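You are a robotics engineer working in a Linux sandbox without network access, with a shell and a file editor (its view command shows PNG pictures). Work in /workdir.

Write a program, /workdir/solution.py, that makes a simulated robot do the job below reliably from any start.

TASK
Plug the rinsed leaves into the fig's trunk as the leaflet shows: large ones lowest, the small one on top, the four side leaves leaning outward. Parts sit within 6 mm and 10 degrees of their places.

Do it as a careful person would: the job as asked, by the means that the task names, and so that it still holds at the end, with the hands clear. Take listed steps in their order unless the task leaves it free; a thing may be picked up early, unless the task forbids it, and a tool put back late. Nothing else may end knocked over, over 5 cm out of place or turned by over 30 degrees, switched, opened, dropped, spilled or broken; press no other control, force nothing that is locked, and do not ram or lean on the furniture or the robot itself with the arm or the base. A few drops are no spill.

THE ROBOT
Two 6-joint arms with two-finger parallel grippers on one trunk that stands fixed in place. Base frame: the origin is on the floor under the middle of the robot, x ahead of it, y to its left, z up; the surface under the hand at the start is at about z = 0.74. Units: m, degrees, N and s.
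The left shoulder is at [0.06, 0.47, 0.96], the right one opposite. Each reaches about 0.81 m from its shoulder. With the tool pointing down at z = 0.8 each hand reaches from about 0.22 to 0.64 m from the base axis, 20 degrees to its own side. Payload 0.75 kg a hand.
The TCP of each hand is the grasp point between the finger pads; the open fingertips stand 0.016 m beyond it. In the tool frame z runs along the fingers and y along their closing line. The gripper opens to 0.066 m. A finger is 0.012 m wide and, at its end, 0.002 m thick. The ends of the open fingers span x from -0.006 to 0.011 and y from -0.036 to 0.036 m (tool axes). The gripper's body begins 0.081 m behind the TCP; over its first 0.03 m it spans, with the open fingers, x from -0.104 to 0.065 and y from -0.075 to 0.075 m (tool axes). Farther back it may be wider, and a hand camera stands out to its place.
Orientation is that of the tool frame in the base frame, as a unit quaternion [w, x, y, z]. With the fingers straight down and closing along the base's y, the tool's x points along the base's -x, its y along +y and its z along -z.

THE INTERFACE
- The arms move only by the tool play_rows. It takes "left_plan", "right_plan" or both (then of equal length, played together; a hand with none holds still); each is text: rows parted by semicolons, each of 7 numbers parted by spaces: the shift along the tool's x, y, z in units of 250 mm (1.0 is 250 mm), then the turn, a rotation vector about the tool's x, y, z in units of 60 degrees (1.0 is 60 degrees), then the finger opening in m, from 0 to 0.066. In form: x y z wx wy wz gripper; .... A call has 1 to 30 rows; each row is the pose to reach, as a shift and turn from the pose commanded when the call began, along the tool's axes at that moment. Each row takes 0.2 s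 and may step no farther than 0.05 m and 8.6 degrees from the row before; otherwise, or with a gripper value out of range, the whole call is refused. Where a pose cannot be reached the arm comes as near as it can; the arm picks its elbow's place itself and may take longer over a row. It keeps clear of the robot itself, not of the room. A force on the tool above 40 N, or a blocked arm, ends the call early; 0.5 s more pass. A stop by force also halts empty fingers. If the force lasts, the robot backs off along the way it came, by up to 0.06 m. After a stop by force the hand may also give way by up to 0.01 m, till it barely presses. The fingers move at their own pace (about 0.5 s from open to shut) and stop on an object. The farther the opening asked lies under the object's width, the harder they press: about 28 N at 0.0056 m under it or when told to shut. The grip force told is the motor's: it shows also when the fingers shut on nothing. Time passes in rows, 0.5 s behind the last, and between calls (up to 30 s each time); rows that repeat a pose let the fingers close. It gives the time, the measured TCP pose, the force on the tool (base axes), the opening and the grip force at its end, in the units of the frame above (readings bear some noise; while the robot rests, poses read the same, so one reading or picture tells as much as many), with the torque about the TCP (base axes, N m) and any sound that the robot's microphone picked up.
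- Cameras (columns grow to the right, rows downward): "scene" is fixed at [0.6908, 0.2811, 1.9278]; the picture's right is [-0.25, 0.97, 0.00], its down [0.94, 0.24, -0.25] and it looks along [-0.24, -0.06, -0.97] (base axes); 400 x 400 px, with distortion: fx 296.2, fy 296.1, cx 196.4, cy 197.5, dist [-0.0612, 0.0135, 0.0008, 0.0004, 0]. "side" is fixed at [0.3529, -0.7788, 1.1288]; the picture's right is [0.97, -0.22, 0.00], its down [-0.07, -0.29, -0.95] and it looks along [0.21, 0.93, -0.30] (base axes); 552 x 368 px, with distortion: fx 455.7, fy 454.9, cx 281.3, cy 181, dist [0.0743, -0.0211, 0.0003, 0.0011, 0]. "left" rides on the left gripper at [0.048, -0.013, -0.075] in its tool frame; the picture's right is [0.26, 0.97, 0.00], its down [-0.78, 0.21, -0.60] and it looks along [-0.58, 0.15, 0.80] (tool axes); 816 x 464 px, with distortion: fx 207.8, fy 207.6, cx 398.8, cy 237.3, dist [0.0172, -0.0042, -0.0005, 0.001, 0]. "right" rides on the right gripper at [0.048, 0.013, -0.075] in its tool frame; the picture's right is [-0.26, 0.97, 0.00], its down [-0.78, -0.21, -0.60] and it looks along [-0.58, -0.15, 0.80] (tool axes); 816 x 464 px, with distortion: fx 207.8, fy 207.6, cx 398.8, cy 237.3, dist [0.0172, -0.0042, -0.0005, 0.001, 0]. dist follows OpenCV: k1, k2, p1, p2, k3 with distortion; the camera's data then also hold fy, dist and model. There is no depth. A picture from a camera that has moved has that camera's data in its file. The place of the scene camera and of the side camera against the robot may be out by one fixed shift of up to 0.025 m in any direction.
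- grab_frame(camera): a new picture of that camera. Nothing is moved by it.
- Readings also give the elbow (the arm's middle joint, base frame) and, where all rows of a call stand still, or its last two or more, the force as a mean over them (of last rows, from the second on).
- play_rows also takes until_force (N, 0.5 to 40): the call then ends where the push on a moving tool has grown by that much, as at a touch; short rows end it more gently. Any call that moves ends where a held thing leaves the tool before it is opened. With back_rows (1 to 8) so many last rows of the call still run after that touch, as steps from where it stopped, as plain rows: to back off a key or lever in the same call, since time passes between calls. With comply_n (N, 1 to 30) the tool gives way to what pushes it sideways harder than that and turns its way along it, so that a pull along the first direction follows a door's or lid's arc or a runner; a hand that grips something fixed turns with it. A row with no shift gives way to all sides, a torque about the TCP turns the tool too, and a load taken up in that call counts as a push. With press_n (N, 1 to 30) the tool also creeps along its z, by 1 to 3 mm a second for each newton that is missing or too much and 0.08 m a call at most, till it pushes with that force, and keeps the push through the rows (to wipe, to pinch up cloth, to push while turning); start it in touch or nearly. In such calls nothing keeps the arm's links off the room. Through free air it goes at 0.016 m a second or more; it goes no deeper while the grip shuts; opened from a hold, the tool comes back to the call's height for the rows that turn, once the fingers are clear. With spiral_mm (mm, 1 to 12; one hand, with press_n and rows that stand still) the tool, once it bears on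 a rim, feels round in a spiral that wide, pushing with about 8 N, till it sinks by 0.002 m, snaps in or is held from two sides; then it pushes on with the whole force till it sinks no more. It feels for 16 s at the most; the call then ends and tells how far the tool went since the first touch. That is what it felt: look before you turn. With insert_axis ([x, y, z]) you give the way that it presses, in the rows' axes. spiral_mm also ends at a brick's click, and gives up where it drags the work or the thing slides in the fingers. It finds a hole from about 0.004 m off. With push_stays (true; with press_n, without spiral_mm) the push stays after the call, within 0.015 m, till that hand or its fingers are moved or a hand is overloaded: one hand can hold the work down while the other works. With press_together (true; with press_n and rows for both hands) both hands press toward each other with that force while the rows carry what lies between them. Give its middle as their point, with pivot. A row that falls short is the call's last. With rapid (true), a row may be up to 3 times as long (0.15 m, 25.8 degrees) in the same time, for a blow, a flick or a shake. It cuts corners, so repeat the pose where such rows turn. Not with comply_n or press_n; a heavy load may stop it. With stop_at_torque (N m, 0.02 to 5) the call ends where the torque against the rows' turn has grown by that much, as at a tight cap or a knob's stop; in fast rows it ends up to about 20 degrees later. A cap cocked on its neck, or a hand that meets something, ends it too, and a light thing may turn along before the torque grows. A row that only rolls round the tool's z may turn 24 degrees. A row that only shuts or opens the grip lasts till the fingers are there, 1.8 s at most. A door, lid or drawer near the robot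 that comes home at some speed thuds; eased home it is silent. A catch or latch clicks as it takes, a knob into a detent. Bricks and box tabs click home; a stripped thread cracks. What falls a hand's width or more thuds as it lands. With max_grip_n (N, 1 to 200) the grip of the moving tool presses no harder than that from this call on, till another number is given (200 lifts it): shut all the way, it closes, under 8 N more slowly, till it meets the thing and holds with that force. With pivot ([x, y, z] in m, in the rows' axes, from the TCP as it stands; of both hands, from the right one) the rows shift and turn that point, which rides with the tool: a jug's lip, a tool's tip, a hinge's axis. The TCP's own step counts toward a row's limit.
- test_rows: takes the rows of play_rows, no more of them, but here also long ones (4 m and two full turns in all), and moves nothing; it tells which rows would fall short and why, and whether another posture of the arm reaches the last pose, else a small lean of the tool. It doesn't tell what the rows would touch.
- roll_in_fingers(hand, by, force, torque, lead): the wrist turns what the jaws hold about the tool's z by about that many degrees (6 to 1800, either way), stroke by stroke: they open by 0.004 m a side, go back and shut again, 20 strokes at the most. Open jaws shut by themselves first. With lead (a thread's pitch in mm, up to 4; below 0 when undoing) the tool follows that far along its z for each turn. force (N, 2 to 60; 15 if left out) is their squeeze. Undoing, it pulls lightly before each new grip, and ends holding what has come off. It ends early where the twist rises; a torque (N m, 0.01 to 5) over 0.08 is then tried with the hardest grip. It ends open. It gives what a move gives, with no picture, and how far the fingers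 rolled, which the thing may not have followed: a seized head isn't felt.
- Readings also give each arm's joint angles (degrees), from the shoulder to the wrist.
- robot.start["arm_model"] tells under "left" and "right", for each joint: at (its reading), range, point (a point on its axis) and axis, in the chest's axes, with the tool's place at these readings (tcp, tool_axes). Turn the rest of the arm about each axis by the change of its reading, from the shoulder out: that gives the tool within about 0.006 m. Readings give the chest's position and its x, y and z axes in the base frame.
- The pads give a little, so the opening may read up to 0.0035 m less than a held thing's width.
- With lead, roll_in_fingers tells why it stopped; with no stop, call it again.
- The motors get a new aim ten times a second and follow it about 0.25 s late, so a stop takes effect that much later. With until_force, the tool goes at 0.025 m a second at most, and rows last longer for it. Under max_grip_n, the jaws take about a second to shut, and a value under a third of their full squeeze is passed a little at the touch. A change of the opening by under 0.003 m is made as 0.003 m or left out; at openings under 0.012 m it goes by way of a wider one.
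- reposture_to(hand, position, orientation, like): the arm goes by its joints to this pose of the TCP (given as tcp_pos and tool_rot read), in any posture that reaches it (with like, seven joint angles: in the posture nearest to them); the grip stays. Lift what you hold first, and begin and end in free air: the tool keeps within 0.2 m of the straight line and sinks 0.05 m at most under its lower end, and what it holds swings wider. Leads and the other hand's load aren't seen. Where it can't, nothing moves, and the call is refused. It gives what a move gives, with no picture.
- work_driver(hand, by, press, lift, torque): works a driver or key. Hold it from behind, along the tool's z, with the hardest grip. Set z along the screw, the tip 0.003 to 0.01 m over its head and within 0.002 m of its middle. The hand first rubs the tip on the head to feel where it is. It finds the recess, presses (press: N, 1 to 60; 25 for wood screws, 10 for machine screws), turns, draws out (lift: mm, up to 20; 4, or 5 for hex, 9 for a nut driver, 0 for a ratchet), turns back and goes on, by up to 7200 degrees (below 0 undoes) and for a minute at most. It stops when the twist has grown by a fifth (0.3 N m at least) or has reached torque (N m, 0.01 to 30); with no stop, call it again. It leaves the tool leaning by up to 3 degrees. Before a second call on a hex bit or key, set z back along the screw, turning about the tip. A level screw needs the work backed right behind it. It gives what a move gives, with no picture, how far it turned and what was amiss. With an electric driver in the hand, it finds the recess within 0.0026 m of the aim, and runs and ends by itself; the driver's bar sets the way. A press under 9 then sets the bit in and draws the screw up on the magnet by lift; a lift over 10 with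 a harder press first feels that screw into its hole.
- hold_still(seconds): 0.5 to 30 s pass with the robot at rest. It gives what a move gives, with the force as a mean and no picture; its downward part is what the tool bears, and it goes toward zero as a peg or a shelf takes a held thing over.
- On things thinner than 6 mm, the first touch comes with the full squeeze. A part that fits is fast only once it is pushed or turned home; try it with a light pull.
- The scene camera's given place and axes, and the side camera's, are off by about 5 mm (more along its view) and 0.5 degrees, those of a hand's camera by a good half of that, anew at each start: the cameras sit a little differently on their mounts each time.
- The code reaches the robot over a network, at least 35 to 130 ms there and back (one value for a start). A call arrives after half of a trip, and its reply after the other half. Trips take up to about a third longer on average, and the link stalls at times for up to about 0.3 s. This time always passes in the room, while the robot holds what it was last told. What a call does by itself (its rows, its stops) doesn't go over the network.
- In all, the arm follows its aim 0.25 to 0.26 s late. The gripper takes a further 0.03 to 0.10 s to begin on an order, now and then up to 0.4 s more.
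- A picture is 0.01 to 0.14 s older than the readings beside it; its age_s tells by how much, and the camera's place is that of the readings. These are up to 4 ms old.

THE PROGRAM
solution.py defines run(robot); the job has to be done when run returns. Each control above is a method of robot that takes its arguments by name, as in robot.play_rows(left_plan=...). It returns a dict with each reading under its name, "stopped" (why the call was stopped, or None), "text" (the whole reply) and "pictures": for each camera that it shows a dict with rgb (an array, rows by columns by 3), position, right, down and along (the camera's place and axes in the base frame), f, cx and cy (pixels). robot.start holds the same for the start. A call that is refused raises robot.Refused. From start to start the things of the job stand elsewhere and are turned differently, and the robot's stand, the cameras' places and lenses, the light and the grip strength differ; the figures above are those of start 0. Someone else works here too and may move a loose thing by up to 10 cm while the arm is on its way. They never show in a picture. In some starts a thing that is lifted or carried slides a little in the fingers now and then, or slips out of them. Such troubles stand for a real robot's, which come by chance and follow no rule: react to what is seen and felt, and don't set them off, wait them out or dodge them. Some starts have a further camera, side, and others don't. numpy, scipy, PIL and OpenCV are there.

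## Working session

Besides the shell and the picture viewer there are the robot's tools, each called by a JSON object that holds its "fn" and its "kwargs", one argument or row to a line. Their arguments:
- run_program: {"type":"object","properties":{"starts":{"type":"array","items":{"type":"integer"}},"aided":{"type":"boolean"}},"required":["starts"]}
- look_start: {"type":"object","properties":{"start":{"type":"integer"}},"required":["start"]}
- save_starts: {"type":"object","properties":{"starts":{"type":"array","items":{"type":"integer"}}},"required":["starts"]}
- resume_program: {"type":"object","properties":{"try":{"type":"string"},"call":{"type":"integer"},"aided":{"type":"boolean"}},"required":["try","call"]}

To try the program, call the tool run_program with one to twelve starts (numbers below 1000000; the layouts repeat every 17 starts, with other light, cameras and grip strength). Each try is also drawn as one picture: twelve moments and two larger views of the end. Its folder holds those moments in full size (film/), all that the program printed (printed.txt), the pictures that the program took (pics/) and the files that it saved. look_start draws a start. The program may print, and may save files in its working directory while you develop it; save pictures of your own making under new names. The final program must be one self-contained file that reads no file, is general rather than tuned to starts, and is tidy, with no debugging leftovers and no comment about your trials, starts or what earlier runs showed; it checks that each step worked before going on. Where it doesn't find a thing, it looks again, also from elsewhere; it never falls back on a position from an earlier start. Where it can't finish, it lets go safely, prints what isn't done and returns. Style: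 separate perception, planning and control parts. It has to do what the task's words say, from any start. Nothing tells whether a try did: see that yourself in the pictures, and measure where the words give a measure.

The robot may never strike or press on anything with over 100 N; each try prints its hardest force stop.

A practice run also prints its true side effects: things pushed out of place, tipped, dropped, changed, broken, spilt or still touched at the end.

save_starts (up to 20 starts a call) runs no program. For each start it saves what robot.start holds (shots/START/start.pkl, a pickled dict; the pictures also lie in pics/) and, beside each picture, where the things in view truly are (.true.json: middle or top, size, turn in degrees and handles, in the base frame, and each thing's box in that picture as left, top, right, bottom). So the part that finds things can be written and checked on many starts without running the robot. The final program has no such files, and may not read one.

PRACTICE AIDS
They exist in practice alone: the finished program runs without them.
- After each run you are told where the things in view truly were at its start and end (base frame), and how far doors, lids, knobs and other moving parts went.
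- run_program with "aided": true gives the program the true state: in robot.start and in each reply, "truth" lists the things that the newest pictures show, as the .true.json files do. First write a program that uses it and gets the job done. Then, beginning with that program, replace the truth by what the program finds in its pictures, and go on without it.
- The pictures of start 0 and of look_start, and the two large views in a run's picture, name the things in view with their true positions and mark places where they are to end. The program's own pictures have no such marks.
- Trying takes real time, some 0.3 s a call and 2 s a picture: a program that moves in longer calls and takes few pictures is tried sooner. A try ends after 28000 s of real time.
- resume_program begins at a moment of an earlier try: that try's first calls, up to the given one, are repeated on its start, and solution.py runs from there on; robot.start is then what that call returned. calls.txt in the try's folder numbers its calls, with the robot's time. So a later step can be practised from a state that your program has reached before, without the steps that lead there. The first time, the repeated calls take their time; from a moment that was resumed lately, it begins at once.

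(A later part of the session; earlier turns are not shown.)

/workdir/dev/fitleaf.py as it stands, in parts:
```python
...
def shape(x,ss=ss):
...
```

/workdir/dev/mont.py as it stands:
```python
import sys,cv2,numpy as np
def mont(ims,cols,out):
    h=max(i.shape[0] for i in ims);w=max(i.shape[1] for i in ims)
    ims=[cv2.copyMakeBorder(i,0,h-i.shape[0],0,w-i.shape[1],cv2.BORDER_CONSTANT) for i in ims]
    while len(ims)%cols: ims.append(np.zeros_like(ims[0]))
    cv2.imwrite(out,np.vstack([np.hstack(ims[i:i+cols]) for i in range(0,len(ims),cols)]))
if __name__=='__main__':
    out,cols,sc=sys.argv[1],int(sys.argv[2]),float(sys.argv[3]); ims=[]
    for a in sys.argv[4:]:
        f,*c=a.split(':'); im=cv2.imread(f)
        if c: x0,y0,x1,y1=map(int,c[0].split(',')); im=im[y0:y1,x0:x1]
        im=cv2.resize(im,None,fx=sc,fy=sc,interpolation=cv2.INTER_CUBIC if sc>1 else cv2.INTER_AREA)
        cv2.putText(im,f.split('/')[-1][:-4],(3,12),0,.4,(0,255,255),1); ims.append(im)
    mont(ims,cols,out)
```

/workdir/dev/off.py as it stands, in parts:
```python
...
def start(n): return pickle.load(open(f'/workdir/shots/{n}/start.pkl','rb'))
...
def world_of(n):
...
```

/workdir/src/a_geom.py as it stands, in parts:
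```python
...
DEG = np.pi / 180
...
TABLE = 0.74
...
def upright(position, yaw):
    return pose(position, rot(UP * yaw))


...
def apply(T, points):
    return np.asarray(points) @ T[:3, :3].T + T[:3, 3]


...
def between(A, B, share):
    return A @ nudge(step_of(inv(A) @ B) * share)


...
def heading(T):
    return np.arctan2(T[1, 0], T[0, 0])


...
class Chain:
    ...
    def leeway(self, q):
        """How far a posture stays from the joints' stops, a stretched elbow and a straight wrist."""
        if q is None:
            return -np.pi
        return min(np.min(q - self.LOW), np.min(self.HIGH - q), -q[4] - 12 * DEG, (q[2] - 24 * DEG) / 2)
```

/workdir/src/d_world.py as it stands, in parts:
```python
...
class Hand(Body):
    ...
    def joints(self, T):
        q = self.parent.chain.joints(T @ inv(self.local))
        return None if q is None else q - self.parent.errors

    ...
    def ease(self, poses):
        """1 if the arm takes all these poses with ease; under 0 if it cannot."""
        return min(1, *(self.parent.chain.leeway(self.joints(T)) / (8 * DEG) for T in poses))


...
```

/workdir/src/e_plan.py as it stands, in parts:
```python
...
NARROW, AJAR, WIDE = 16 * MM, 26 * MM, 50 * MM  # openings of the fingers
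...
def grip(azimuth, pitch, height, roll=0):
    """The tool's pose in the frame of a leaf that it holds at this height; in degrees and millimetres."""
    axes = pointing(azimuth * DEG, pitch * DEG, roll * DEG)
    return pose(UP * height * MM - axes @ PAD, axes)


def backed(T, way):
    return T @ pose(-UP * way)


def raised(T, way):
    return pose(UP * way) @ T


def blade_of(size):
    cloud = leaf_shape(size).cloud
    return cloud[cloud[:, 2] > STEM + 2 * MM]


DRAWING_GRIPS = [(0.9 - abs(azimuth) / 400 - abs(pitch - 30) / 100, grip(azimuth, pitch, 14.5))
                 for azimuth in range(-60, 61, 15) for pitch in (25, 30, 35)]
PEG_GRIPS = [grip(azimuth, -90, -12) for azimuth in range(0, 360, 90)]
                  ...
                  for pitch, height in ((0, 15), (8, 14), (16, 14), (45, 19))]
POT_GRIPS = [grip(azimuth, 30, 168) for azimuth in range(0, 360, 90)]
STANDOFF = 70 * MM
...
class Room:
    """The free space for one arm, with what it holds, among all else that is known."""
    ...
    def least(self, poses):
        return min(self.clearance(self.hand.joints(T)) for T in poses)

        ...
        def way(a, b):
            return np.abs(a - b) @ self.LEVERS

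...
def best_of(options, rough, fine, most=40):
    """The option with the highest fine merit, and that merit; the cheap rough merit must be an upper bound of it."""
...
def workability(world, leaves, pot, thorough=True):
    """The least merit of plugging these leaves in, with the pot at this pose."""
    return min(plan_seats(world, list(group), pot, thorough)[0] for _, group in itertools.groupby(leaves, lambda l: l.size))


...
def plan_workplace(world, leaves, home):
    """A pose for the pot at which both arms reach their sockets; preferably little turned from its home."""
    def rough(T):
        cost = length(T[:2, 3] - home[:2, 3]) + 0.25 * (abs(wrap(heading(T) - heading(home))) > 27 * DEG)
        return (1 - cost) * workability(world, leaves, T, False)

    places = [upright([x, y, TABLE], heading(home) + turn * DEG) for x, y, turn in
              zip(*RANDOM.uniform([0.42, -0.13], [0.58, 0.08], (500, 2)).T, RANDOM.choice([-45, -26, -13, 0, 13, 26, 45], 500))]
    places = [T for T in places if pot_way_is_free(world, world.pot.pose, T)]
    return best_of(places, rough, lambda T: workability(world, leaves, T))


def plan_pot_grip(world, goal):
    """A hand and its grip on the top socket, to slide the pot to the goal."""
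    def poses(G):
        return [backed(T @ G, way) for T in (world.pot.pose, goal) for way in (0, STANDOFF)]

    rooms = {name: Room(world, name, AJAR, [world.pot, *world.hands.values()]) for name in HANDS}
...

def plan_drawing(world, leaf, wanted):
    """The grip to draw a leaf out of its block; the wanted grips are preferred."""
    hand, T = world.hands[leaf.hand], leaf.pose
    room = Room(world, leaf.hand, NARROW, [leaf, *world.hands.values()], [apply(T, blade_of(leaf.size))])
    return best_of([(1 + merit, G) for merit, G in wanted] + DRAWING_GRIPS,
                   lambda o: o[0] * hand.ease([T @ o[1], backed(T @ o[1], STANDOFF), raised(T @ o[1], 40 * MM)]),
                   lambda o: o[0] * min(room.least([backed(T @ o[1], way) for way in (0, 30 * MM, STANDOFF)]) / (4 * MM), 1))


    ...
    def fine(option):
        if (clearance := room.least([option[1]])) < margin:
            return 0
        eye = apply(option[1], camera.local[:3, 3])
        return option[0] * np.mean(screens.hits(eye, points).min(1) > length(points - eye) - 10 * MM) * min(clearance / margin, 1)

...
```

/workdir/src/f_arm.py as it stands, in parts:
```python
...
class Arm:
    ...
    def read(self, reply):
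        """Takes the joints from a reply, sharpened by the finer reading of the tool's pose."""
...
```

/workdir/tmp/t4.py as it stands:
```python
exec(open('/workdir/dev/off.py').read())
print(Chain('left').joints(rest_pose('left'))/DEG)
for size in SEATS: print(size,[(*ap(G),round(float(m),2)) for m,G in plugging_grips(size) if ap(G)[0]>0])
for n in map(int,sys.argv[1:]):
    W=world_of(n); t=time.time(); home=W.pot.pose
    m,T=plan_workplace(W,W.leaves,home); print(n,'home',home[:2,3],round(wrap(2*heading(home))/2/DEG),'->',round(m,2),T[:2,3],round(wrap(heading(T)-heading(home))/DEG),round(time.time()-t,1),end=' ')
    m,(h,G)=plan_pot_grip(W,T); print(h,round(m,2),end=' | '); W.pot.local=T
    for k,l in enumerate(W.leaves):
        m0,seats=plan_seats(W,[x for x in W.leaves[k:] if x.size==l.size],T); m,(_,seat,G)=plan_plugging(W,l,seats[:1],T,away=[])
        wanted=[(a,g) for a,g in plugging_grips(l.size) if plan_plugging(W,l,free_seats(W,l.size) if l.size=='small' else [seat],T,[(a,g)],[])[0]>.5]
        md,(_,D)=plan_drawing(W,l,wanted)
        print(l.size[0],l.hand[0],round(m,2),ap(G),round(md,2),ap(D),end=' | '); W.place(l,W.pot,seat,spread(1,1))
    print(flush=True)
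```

```bash
cd /workdir; python3 - <<'E'
s=open('src/d_world.py').read()
s=s.replace('''        """1 if the arm takes all these poses with ease; under 0 if it cannot."""
        return min(1, *(self.parent.chain.leeway(self.joints(T)) / (8 * DEG) for T in poses))
''','''        """1 if the arm passes through these poses with ease; under 0 if it cannot."""
        ease, last = 1, None
        for q in map(self.joints, poses):
            ease = min(ease, self.parent.chain.leeway(q) / (8 * DEG))
            if ease <= 0 or last is not None and np.abs(q - last).max() > 60 * DEG:
                return -1
            last = q
        return ease
''')
open('src/d_world.py','w').write(s)
s=open('src/e_plan.py').read()
s=s.replace("POT_GRIPS = [grip(azimuth, 30, 168) for azimuth in range(0, 360, 90)]","POT_GRIPS = [grip(azimuth, pitch, 167) for pitch in (30, 20, 40, 10, 0, 55, -10) for azimuth in range(0, 360, 90)]")
s=s.replace('''        return [backed(T @ G, way) for T in (world.pot.pose, goal) for way in (0, STANDOFF)]
''','''        way = [between(world.pot.pose, goal, share) @ G for share in np.linspace(0, 1, 5)]
        return [backed(way[0], STANDOFF), *way, backed(way[-1], STANDOFF)]
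''')
s=s.replace("    return best_of(places, rough, lambda T: workability(world, leaves, T))","    return best_of(places, rough, lambda T: min(workability(world, leaves, T), plan_pot_grip(world, T)[0]))")
open('src/e_plan.py','w').write(s)
E
sed -i "s/print(h,round(m,2),end=' | ')/print(h,ap(G),round(m,2),end=' | ')/" tmp/t4.py
python3 tmp/t4.py 0 1 2 3 4 5 6 7 8 2>&1 | tail -n +5 > tmp/o1  & python3 tmp/t4.py 9 10 11 12 13 14 15 16 2>&1 | tail -n +5 > tmp/o2; wait; cat tmp/o1 tmp/o2
```

```text
0 home [ 0.59 -0.05] 5 -> 0.83 [ 0.44 -0.02] 26 1.9 right (0, 30) 1 | l l 1.0 (135, 0) 0.39 (-30, 30) | l r 1.0 (135, 0) 0.9 (0, 30) | m l 0.98 (-142, 8) 0.9 (0, 30) | m r 1.0 (-165, 0) 0.9 (0, 30) | s l 1.0 (-105, 45) 1.3 (-105, 45) | 
1 home [ 0.58 -0.07] 14 -> 0.88 [ 0.48 -0.05] 26 1.7 right (0, 20) 1 | l l 1.0 (-150, 0) 0.65 (-30, 25) | l r 0.98 (128, 8) 0.9 (0, 30) | m l 0.98 (-142, 8) 0.9 (0, 30) | m r 1.0 (-165, 0) 0.9 (0, 30) | s l 1.0 (-105, 45) 1.3 (-105, 45) | 
2 home [ 0.59 -0.04] 11 -> 0.87 [ 0.49 -0.01] 26 2.0 right (0, 20) 1 | l l 1.0 (-150, 0) 0.9 (0, 30) | l r 0.99 (128, 0) 0.9 (0, 30) | m l 0.98 (-142, 8) 0.9 (0, 30) | m r 1.0 (-165, 0) 0.9 (0, 30) | s l 1.0 (-105, 45) 1.3 (-105, 45) | 
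3 home [ 0.61 -0.04] -26 -> 0.84 [0.48 0.02] -13 3.9 left (180, 10) 1 | l l 1.0 (-120, 0) 0.9 (0, 30) | l r 1.0 (135, 0) 0.9 (0, 30) | m l 1.0 (-165, 0) 0.9 (0, 30) | m r 0.99 (142, 8) 0.9 (0, 30) | s l 0.98 (112, 45) 0.82 (0, 30) | 
4 home [ 0.6  -0.07] -34 -> 0.84 [ 0.46 -0.02] 0 2.7 right (-90, 20) 1 | l l 1.0 (-120, 0) 0.9 (0, 30) | l r 1.0 (135, 0) 0.9 (0, 30) | m l 1.0 (-165, 0) 0.9 (0, 30) | m r 0.99 (142, 0) 0.9 (0, 30) | s l 0.98 (112, 45) 0.82 (0, 30) | 
5 home [ 0.62 -0.1 ] 0 -> 0.83 [ 0.47 -0.06] -26 2.9 right (0, 30) 1 | l l 1.0 (-120, 0) 0.9 (0, 30) | l r 1.0 (135, 0) 0.9 (0, 30) | m l 1.0 (-165, 0) 0.9 (0, 30) | m r 0.86 (142, 8) 0.9 (0, 30) | s l 0.98 (112, 45) 0.82 (0, 30) | 
6 home [ 0.58 -0.03] 24 -> 0.93 [ 0.53 -0.02] 26 2.9 left (-90, 10) 1 | l l 1.0 (135, 0) 0.9 (0, 30) | l r 0.98 (128, 8) 0.9 (0, 30) | m l 0.98 (-142, 8) 0.9 (0, 30) | m r 1.0 (-165, 0) 0.9 (0, 30) | s l 1.0 (105, 45) 1.3 (-105, 45) | 
7 home [ 0.61 -0.1 ] -23 -> 0.83 [ 0.46 -0.03] -13 3.2 right (-90, 20) 1 | l l 1.0 (-150, 0) 0.9 (0, 30) | l r 1.0 (135, 0) 0.9 (0, 30) | m l 1.0 (-165, 0) 0.9 (0, 30) | m r 0.99 (142, 0) 0.9 (0, 30) | s l 0.98 (112, 45) 0.82 (0, 30) | 
8 home [ 0.62 -0.05] -32 -> 0.85 [ 0.48 -0.02] 0 2.4 right (-90, 20) 1 | l l 1.0 (-150, 0) 0.9 (0, 30) | l r 1.0 (135, 0) 0.9 (0, 30) | m l 1.0 (-165, 0) 0.9 (0, 30) | m r 0.99 (142, 8) 0.9 (0, 30) | s l 0.98 (112, 45) 0.82 (0, 30) | 
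9 home [ 0.6  -0.07] -19 -> 0.83 [ 0.45 -0.06] -13 3.6 right (-90, 20) 1 | l l 1.0 (-150, 0) 0.85 (0, 35) | l r 1.0 (135, 0) 0.9 (0, 30) | m l 1.0 (-165, 0) 0.9 (0, 30) | m r 0.99 (142, 0) 0.9 (0, 30) | s l 0.98 (112, 45) 0.82 (0, 30) | 
10 home [ 0.6  -0.08] -35 -> 0.86 [0.54 0.03] -26 3.8 right (-90, 10) 1 | l l 0.99 (-112, 0) 0.9 (0, 30) | l r 1.0 (-150, 0) 0.9 (0, 30) | m l 1.0 (-165, 0) 0.9 (0, 30) | m r 0.99 (142, 0) 0.9 (0, 30) | s l 0.92 (-112, 45) 1.23 (-112, 45) | 
11 home [ 0.58 -0.02] -15 -> 0.84 [ 0.44 -0.08] -13 1.9 left (180, 30) 1 | l l 1.0 (-120, 0) 0.9 (0, 30) | l r 1.0 (135, 0) 0.81 (15, 25) | m l 1.0 (-165, 0) 0.9 (0, 30) | m r 0.99 (142, 8) 0.9 (0, 30) | s l 0.98 (112, 45) 0.82 (0, 30) | 
12 home [ 0.63 -0.09] 29 -> 0.83 [ 0.46 -0.08] 26 1.9 right (0, 10) 1 | l l 1.0 (135, 0) 0.9 (0, 30) | l r 1.0 (135, 0) 0.9 (0, 30) | m l 0.99 (-150, 8) 0.9 (0, 30) | m r 1.0 (-165, 0) 0.9 (0, 30) | s l 1.0 (105, 45) 0.98 (-98, 45) | 
13 home [ 0.64 -0.08] -7 -> 0.79 [ 0.44 -0.06] -13 2.6 right (0, 30) 1 | l l 1.0 (-150, 0) 0.9 (0, 30) | l r 1.0 (135, 0) 0.9 (0, 30) | m l 1.0 (-165, 0) 0.9 (0, 30) | m r 0.82 (135, 0) 0.9 (0, 30) | s l 1.0 (105, 45) 0.82 (0, 30) | 
14 home [ 0.61 -0.09] -24 -> 0.82 [ 0.45 -0.05] 0 2.1 right (-90, 30) 1 | l l 1.0 (-120, 0) 0.09 (-45, 25) | l r 1.0 (135, 0) 0.9 (0, 30) | m l 1.0 (-165, 0) 0.9 (0, 30) | m r 0.88 (142, 8) 0.9 (0, 30) | s l 1.0 (105, 45) 0.82 (0, 30) | 
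15 home [ 0.61 -0.07] -28 -> 0.83 [ 0.46 -0.03] 0 2.0 right (-90, 20) 1 | l l 1.0 (-120, 0) 0.65 (-30, 25) | l r 1.0 (135, 0) 0.81 (15, 25) | m l 1.0 (-165, 0) 0.9 (0, 30) | m r 0.99 (142, 8) 0.9 (0, 30) | s l 1.0 (105, 45) 0.82 (0, 30) | 
16 home [ 0.6  -0.08] -27 -> 0.85 [ 0.47 -0.04] 0 3.6 right (-90, 30) 1 | l l 1.0 (-120, 0) 0.9 (0, 30) | l r 1.0 (135, 0) 0.9 (0, 30) | m l 1.0 (-165, 0) 0.9 (0, 30) | m r 0.99 (142, 8) 0.9 (0, 30) | s l 0.98 (112, 45) 0.82 (0, 30) | 
```

```bash
cd /workdir; cat > tmp/t5.py <<'E'
exec(open('/workdir/dev/off.py').read())
for n in (0,14,15):
    W=world_of(n); l=W.leaves[0]; T=l.pose; print(n,T[:3,3],heading(T)/DEG); h=W.hands['left']
    room=Room(W,'left',NARROW,[l,*W.hands.values()],[apply(T,blade_of('large'))])
    for az in range(-90,91,15):
        print(az,end=': ')
        for p in (22,30,40,50):
            G=grip(az,p,14.5); e=h.ease([T@G,backed(T@G,STANDOFF),raised(T@G,.04)]); q=h.joints(backed(T@G,STANDOFF))
            print('%.1f %4.1f %s'%(e,1e3*room.least([backed(T@G,w) for w in (0,.03,.07)]) if q is not None and e>0 else 0,np.round(q[[2,3,4,5]]/DEG).astype(int) if q is not None else ''),end='   ')
        print()
E
python3 tmp/t5.py; python3 -c "
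import pickle;d=pickle.load(open('shots/0/start.pkl','rb'));print([j['range'] for j in d['arm_model']['left']['joints']])"
```

```text
0 [0.52 0.08 0.76] 9.639674837501186
-90: 1.0 -16.9 [ 95 -83 -56  43]   1.0 -14.8 [ 94 -93 -50  54]   1.0 -14.4 [  90 -110  -44   73]   1.0 -12.9 [  83 -130  -44   94]   
-75: 1.0 -13.7 [109 -57 -48  29]   1.0 -13.8 [107 -68 -38  42]   1.0 -13.7 [101 -94 -29  69]   1.0 -5.2 [  93 -129  -30  105]   
-60: 1.0 -13.9 [117 -25 -44  13]   1.0 -13.7 [114 -32 -30  21]   -1.0  0.0 [108 -64 -14  54]   0.4 -10.4 [  98 -140  -16  131]   
-45: 1.0  0.9 [118  10 -42  -3]   0.8 -0.6 [115  13 -27  -6]   -1.0  0.0 [109  30  -9 -24]   -1.0  0.0 [  99  166  -12 -161]   
-30: 1.0  4.0 [113  45 -44 -20]   1.0  2.6 [110  56 -32 -32]   0.8  0.1 [104  87 -21 -66]   1.0 -1.6 [  96  136  -23 -116]   
-15: 1.0  5.3 [101  75 -51 -37]   1.0  3.7 [100  86 -43 -50]   1.0  2.0 [ 95 107 -36 -73]   1.0 -0.4 [ 87 133 -37 -99]   
0: 1.0  5.7 [ 84  97 -62 -51]   1.0  4.8 [ 83 106 -57 -60]   1.0  3.0 [ 80 120 -53 -74]   1.0  1.5 [ 75 136 -53 -91]   
15: 0.4  5.3 [ 59 111 -78 -62]   0.8  3.7 [ 60 118 -74 -67]   1.0  2.0 [ 60 128 -71 -75]   1.0 -0.4 [ 57 139 -70 -85]   
30: -1.0  0.0    -1.0  0.0    -1.0  0.0    -1.0  0.0 [ 20 142 -94 -85]   
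45: -1.0  0.0    -1.0  0.0    -1.0  0.0    -1.0  0.0    
60: -1.0  0.0    -1.0  0.0    -1.0  0.0    -1.0  0.0    
75: -1.0  0.0    -1.0  0.0    -1.0  0.0    -1.0  0.0    
90: -1.0  0.0    -1.0  0.0    -1.0  0.0    -1.0  0.0    
14 [0.51 0.06 0.76] 24.513881044666583
-90: 1.0 -16.9 [109 -53 -47  27]   1.0 -14.8 [107 -64 -36  40]   1.0 -14.4 [101 -91 -27  68]   1.0 -12.9 [  92 -128  -28  107]   
-75: 1.0 -13.7 [116 -20 -43  11]   1.0 -13.8 [113 -27 -29  19]   -1.0  0.0 [107 -58 -13  50]   0.3 -5.2 [  97 -143  -15  136]   
-60: 1.0 -13.9 [117  15 -42  -5]   0.8 -13.7 [114  18 -27  -9]   -1.0  0.0 [107  42  -9 -34]   0.0 -10.4 [  98  160  -13 -152]   
-45: 1.0  0.9 [110  49 -44 -23]   1.0 -0.6 [108  60 -33 -35]   1.0 -2.7 [102  90 -23 -67]   1.0 -5.2 [  93  135  -24 -113]   
-30: 1.0  4.0 [ 98  79 -51 -39]   1.0  2.6 [ 96  89 -44 -52]   1.0  0.1 [ 92 110 -38 -73]   1.0 -1.6 [ 85 134 -39 -98]   
-15: 1.0  5.3 [ 80  99 -64 -52]   1.0  3.7 [ 79 108 -59 -61]   1.0  2.0 [ 76 121 -55 -75]   1.0 -0.4 [ 71 137 -55 -90]   
0: 0.0  5.7 [ 52 112 -80 -64]   0.4  4.8 [ 54 119 -77 -69]   0.8  3.0 [ 54 129 -74 -76]   1.0  1.5 [ 52 140 -73 -85]   
15: -1.0  0.0    -1.0  0.0    -1.0  0.0    -1.0  0.0    
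30: -1.0  0.0    -1.0  0.0    -1.0  0.0    -1.0  0.0    
45: -1.0  0.0    -1.0  0.0    -1.0  0.0    -1.0  0.0    
60: -1.0  0.0    -1.0  0.0    -1.0  0.0    -1.0  0.0    
75: -1.0  0.0    -1.0  0.0    -1.0  0.0    -1.0  0.0    
90: -1.0  0.0    -1.0  0.0    -1.0  0.0    -1.0  0.0    
15 [0.49 0.08 0.76] 22.405192038027216
-90: 1.0 -16.9 [113 -57 -51  26]   1.0 -14.8 [111 -66 -40  38]   1.0 -14.4 [106 -89 -30  62]   1.0 -12.9 [  99 -123  -29   98]   
-75: 1.0 -13.7 [122 -25 -47  12]   1.0 -13.8 [119 -32 -33  20]   0.1 -13.7 [113 -57 -17  46]   0.1 -5.2 [ 104 -129  -15  119]   
-60: 1.0 -13.9 [123   8 -46  -1]   1.0 -13.7 [120   9 -31  -3]   -1.0  0.0 [114  17 -11 -12]   -1.0  0.0 [ 105  166   -9 -161]   
-45: 1.0  0.9 [118  42 -47 -16]   1.0 -0.6 [116  50 -34 -26]   0.8 -2.7 [110  77 -21 -55]   0.7 -5.2 [ 102  130  -20 -110]   
-30: 1.0  4.0 [107  72 -52 -32]   1.0  2.6 [106  82 -43 -44]   1.0  0.1 [101 102 -35 -66]   1.0 -1.6 [ 94 129 -34 -95]   
-15: 1.0  5.3 [ 91  95 -62 -46]   1.0  3.7 [ 90 103 -56 -55]   1.0  2.0 [ 88 117 -51 -70]   1.0 -0.4 [ 83 133 -50 -87]   
0: 1.0  6.3 [ 69 110 -76 -56]   1.0  5.2 [ 70 117 -72 -62]   1.0  3.0 [ 70 127 -67 -71]   1.0  1.5 [ 67 138 -66 -81]   
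15: -1.0  0.0 [ 31 117 -96 -70]   -1.0  0.0 [ 37 124 -92 -70]   0.5  2.0 [ 42 133 -87 -73]   0.9 -0.4 [ 44 142 -84 -78]   
30: -1.0  0.0    -1.0  0.0    -1.0  0.0    -1.0  0.0    
45: -1.0  0.0    -1.0  0.0    -1.0  0.0    -1.0  0.0    
60: -1.0  0.0    -1.0  0.0    -1.0  0.0    -1.0  0.0    
75: -1.0  0.0    -1.0  0.0    -1.0  0.0    -1.0  0.0    
90: -1.0  0.0    -1.0  0.0    -1.0  0.0    -1.0  0.0    Traceback (most recent call last):
  File "<string>", line 2, in <module>
    import pickle;d=pickle.load(open('shots/0/start.pkl','rb'));print([j['range'] for j in d['arm_model']['left']['joints']])
                                                                                           ~~~~~~~~~~~~~~~~~~~~~~^^^^^^^^^^
KeyError: 'joints'
```

```bash
cd /workdir; python3 - <<'E'
s=open('src/e_plan.py').read()
s=s.replace('''DRAWING_GRIPS = [(0.9 - abs(azimuth) / 400 - abs(pitch - 30) / 100, grip(azimuth, pitch, 14.5))
                 for azimuth in range(-60, 61, 15) for pitch in (25, 30, 35)]''','''DRAWING_GRIPS = [(1 - abs(azimuth) / 300 - abs(pitch - 25) / 100, grip(azimuth, pitch, 14.5))
                 for azimuth in range(-60, 61, 10) for pitch in (20, 25, 32, 40)]''')
s=s.replace('''    return best_of(places, rough, lambda T: min(workability(world, leaves, T), plan_pot_grip(world, T)[0]))''','''    return best_of(places, rough, fine)''')
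s=s.replace('''    places = [upright([x, y, TABLE]''','''    def fine(T):
        drawings = [plan_drawing(world, leaf, [], T)[0] for leaf in leaves[:2] if leaf.parent in world.blocks]
        return min(workability(world, leaves, T), plan_pot_grip(world, T)[0], *drawings)

    places = [upright([x, y, TABLE]''')
s=s.replace('''def plan_drawing(world, leaf, wanted):''','''def plan_drawing(world, leaf, wanted, pot):''').replace('''    room = Room(world, leaf.hand, NARROW, [leaf, *world.hands.values()], [apply(T, blade_of(leaf.size))])''','''    room = Room(world, leaf.hand, NARROW, [leaf, world.pot, *world.hands.values()],
                [apply(T, blade_of(leaf.size)), apply(pot, world.pot.shape.cloud)])''')
s=s.replace("[(1 + merit, G) for merit, G in wanted]","[(1.5 + merit, G) for merit, G in wanted]")
open('src/e_plan.py','w').write(s)
E
sed -i "s/plan_drawing(W,l,wanted)/plan_drawing(W,l,wanted,T)/" tmp/t4.py
python3 tmp/t4.py 0 1 2 3 4 5 6 7 8 2>&1 | tail -n +5 > tmp/o1  & python3 tmp/t4.py 9 10 11 12 13 14 15 16 2>&1 | tail -n +5 > tmp/o2; wait; cat tmp/o1 tmp/o2 | sed 's/ | [lms] [lr]/ |/g'; python3 -c "
import pickle;d=pickle.load(open('shots/0/start.pkl','rb'));print(d['arm_model']['left'])" | grep -o "'range': \[[^]]*\]"
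```

```text
0 home [ 0.59 -0.05] 5 -> 0.83 [ 0.43 -0.03] 26 2.7 right (0, 30) 1 | 1.0 (135, 0) 0.85 (-30, 20) | 1.0 (135, 0) 1.0 (0, 25) | 0.98 (-142, 8) 1.0 (0, 25) | 1.0 (-165, 0) 1.0 (0, 25) | 1.0 (-105, 45) 1.62 (-105, 45) | 
1 home [ 0.58 -0.07] 14 -> 0.85 [ 0.48 -0.05] 26 3.1 right (0, 20) 1 | 1.0 (-150, 0) 0.85 (-30, 20) | 0.98 (128, 8) 1.0 (0, 25) | 0.98 (-142, 8) 1.0 (0, 25) | 1.0 (-165, 0) 1.0 (0, 25) | 1.0 (-105, 45) 1.62 (-105, 45) | 
2 home [ 0.59 -0.04] 11 -> 0.86 [ 0.48 -0.  ] 26 1.9 right (0, 20) 1 | 1.0 (-150, 0) 1.0 (0, 25) | 0.99 (128, 0) 1.0 (0, 25) | 0.98 (-142, 8) 1.0 (0, 25) | 1.0 (-165, 0) 1.0 (0, 25) | 1.0 (-105, 45) 1.62 (-105, 45) | 
3 home [ 0.61 -0.04] -26 -> 0.86 [0.51 0.04] -26 3.4 left (180, 10) 1 | 0.98 (-112, 8) 1.0 (0, 25) | 1.0 (-150, 0) 1.0 (0, 25) | 1.0 (-165, 0) 1.0 (0, 25) | 0.99 (142, 0) 1.0 (0, 25) | 0.88 (-112, 45) 0.96 (0, 25) | 
4 home [ 0.6  -0.07] -34 -> 0.84 [ 0.47 -0.04] 0 2.7 right (-90, 20) 1 | 1.0 (-120, 0) 1.0 (0, 25) | 1.0 (135, 0) 1.0 (0, 25) | 1.0 (-165, 0) 1.0 (0, 25) | 0.99 (142, 0) 1.0 (0, 25) | 0.84 (112, 45) 0.96 (0, 25) | 
5 home [ 0.62 -0.1 ] 0 -> 0.82 [ 0.46 -0.05] -26 2.7 right (0, 30) 1 | 1.0 (-120, 0) 1.0 (0, 25) | 1.0 (135, 0) 1.0 (0, 25) | 1.0 (-165, 0) 1.0 (0, 25) | 0.99 (142, 8) 1.0 (0, 25) | 0.98 (112, 45) 0.96 (0, 25) | 
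6 home [ 0.58 -0.03] 24 -> 0.94 [ 0.54 -0.02] 26 2.8 left (-90, 10) 1 | 1.0 (-150, 0) 1.0 (0, 25) | 0.98 (128, 8) 1.0 (0, 25) | 0.98 (-142, 8) 1.0 (0, 25) | 1.0 (-165, 0) 1.0 (0, 25) | 1.0 (105, 45) 1.62 (-105, 45) | 
7 home [ 0.61 -0.1 ] -23 -> 0.83 [ 0.47 -0.03] -13 3.5 right (-90, 20) 1 | 1.0 (-150, 0) 0.97 (-10, 25) | 1.0 (135, 0) 1.0 (0, 25) | 1.0 (-165, 0) 1.0 (0, 25) | 0.99 (142, 0) 1.0 (0, 25) | 0.89 (112, 45) 0.96 (0, 25) | 
8 home [ 0.62 -0.05] -32 -> 0.82 [ 0.46 -0.02] 0 2.4 right (-90, 20) 1 | 0.99 (-112, 0) 1.0 (0, 25) | 1.0 (135, 0) 1.0 (0, 25) | 1.0 (-165, 0) 1.0 (0, 25) | 0.99 (142, 0) 1.0 (0, 25) | 1.0 (105, 45) 0.96 (0, 25) | 
9 home [ 0.6  -0.07] -19 -> 0.83 [ 0.45 -0.06] -13 4.4 right (-90, 20) 1 | 1.0 (-150, 0) 0.97 (-10, 25) | 1.0 (135, 0) 1.0 (0, 25) | 1.0 (-165, 0) 1.0 (0, 25) | 0.99 (142, 0) 1.0 (0, 25) | 0.98 (112, 45) 0.96 (0, 25) | 
10 home [ 0.6  -0.08] -35 -> 0.86 [0.54 0.03] -26 3.2 right (-90, 10) 1 | 0.99 (-112, 0) 1.0 (0, 25) | 1.0 (-150, 0) 1.0 (0, 25) | 1.0 (-165, 0) 1.0 (0, 25) | 0.99 (142, 0) 1.0 (0, 25) | 0.92 (-112, 45) 1.54 (-112, 45) | 
11 home [ 0.58 -0.02] -15 -> 0.84 [ 0.44 -0.08] -13 1.7 left (180, 30) 1 | 1.0 (-120, 0) 1.0 (0, 25) | 1.0 (135, 0) 0.97 (10, 25) | 1.0 (-165, 0) 1.0 (0, 25) | 0.99 (142, 8) 1.0 (0, 25) | 0.98 (112, 45) 0.96 (0, 25) | 
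12 home [ 0.63 -0.09] 29 -> 0.83 [ 0.46 -0.08] 26 1.5 right (0, 10) 1 | 1.0 (135, 0) 1.0 (0, 25) | 1.0 (135, 0) 1.0 (0, 25) | 0.99 (-150, 8) 1.0 (0, 25) | 1.0 (-165, 0) 1.0 (0, 25) | 1.0 (105, 45) 1.25 (-98, 45) | 
13 home [ 0.64 -0.08] -7 -> 0.78 [ 0.44 -0.05] -13 3.1 right (0, 30) 1 | 1.0 (-150, 0) 1.0 (0, 25) | 1.0 (135, 0) 1.0 (0, 25) | 1.0 (-165, 0) 1.0 (0, 25) | 0.82 (135, 0) 1.0 (0, 25) | 1.0 (105, 45) 0.96 (0, 25) | 
14 home [ 0.61 -0.09] -24 -> 0.82 [ 0.46 -0.07] 0 2.4 right (-90, 30) 1 | 1.0 (-120, 0) 0.85 (-30, 20) | 1.0 (135, 0) 1.0 (0, 25) | 1.0 (-165, 0) 1.0 (0, 25) | 0.82 (135, 0) 1.0 (0, 25) | 0.98 (112, 45) 0.96 (0, 25) | 
15 home [ 0.61 -0.07] -28 -> 0.83 [ 0.46 -0.07] 0 2.2 right (-90, 30) 1 | 1.0 (-120, 0) 0.97 (-10, 25) | 1.0 (135, 0) 0.85 (30, 20) | 1.0 (-165, 0) 1.0 (0, 25) | 0.99 (142, 8) 1.0 (0, 25) | 0.84 (112, 45) 0.96 (0, 25) | 
16 home [ 0.6  -0.08] -27 -> 0.85 [ 0.46 -0.04] 0 3.2 right (-90, 30) 1 | 1.0 (-120, 0) 1.0 (0, 25) | 1.0 (135, 0) 1.0 (0, 25) | 1.0 (-165, 0) 1.0 (0, 25) | 0.99 (142, 8) 1.0 (0, 25) | 0.98 (112, 45) 0.96 (0, 25) | 
'range': [[-175.0, 175.0]
```

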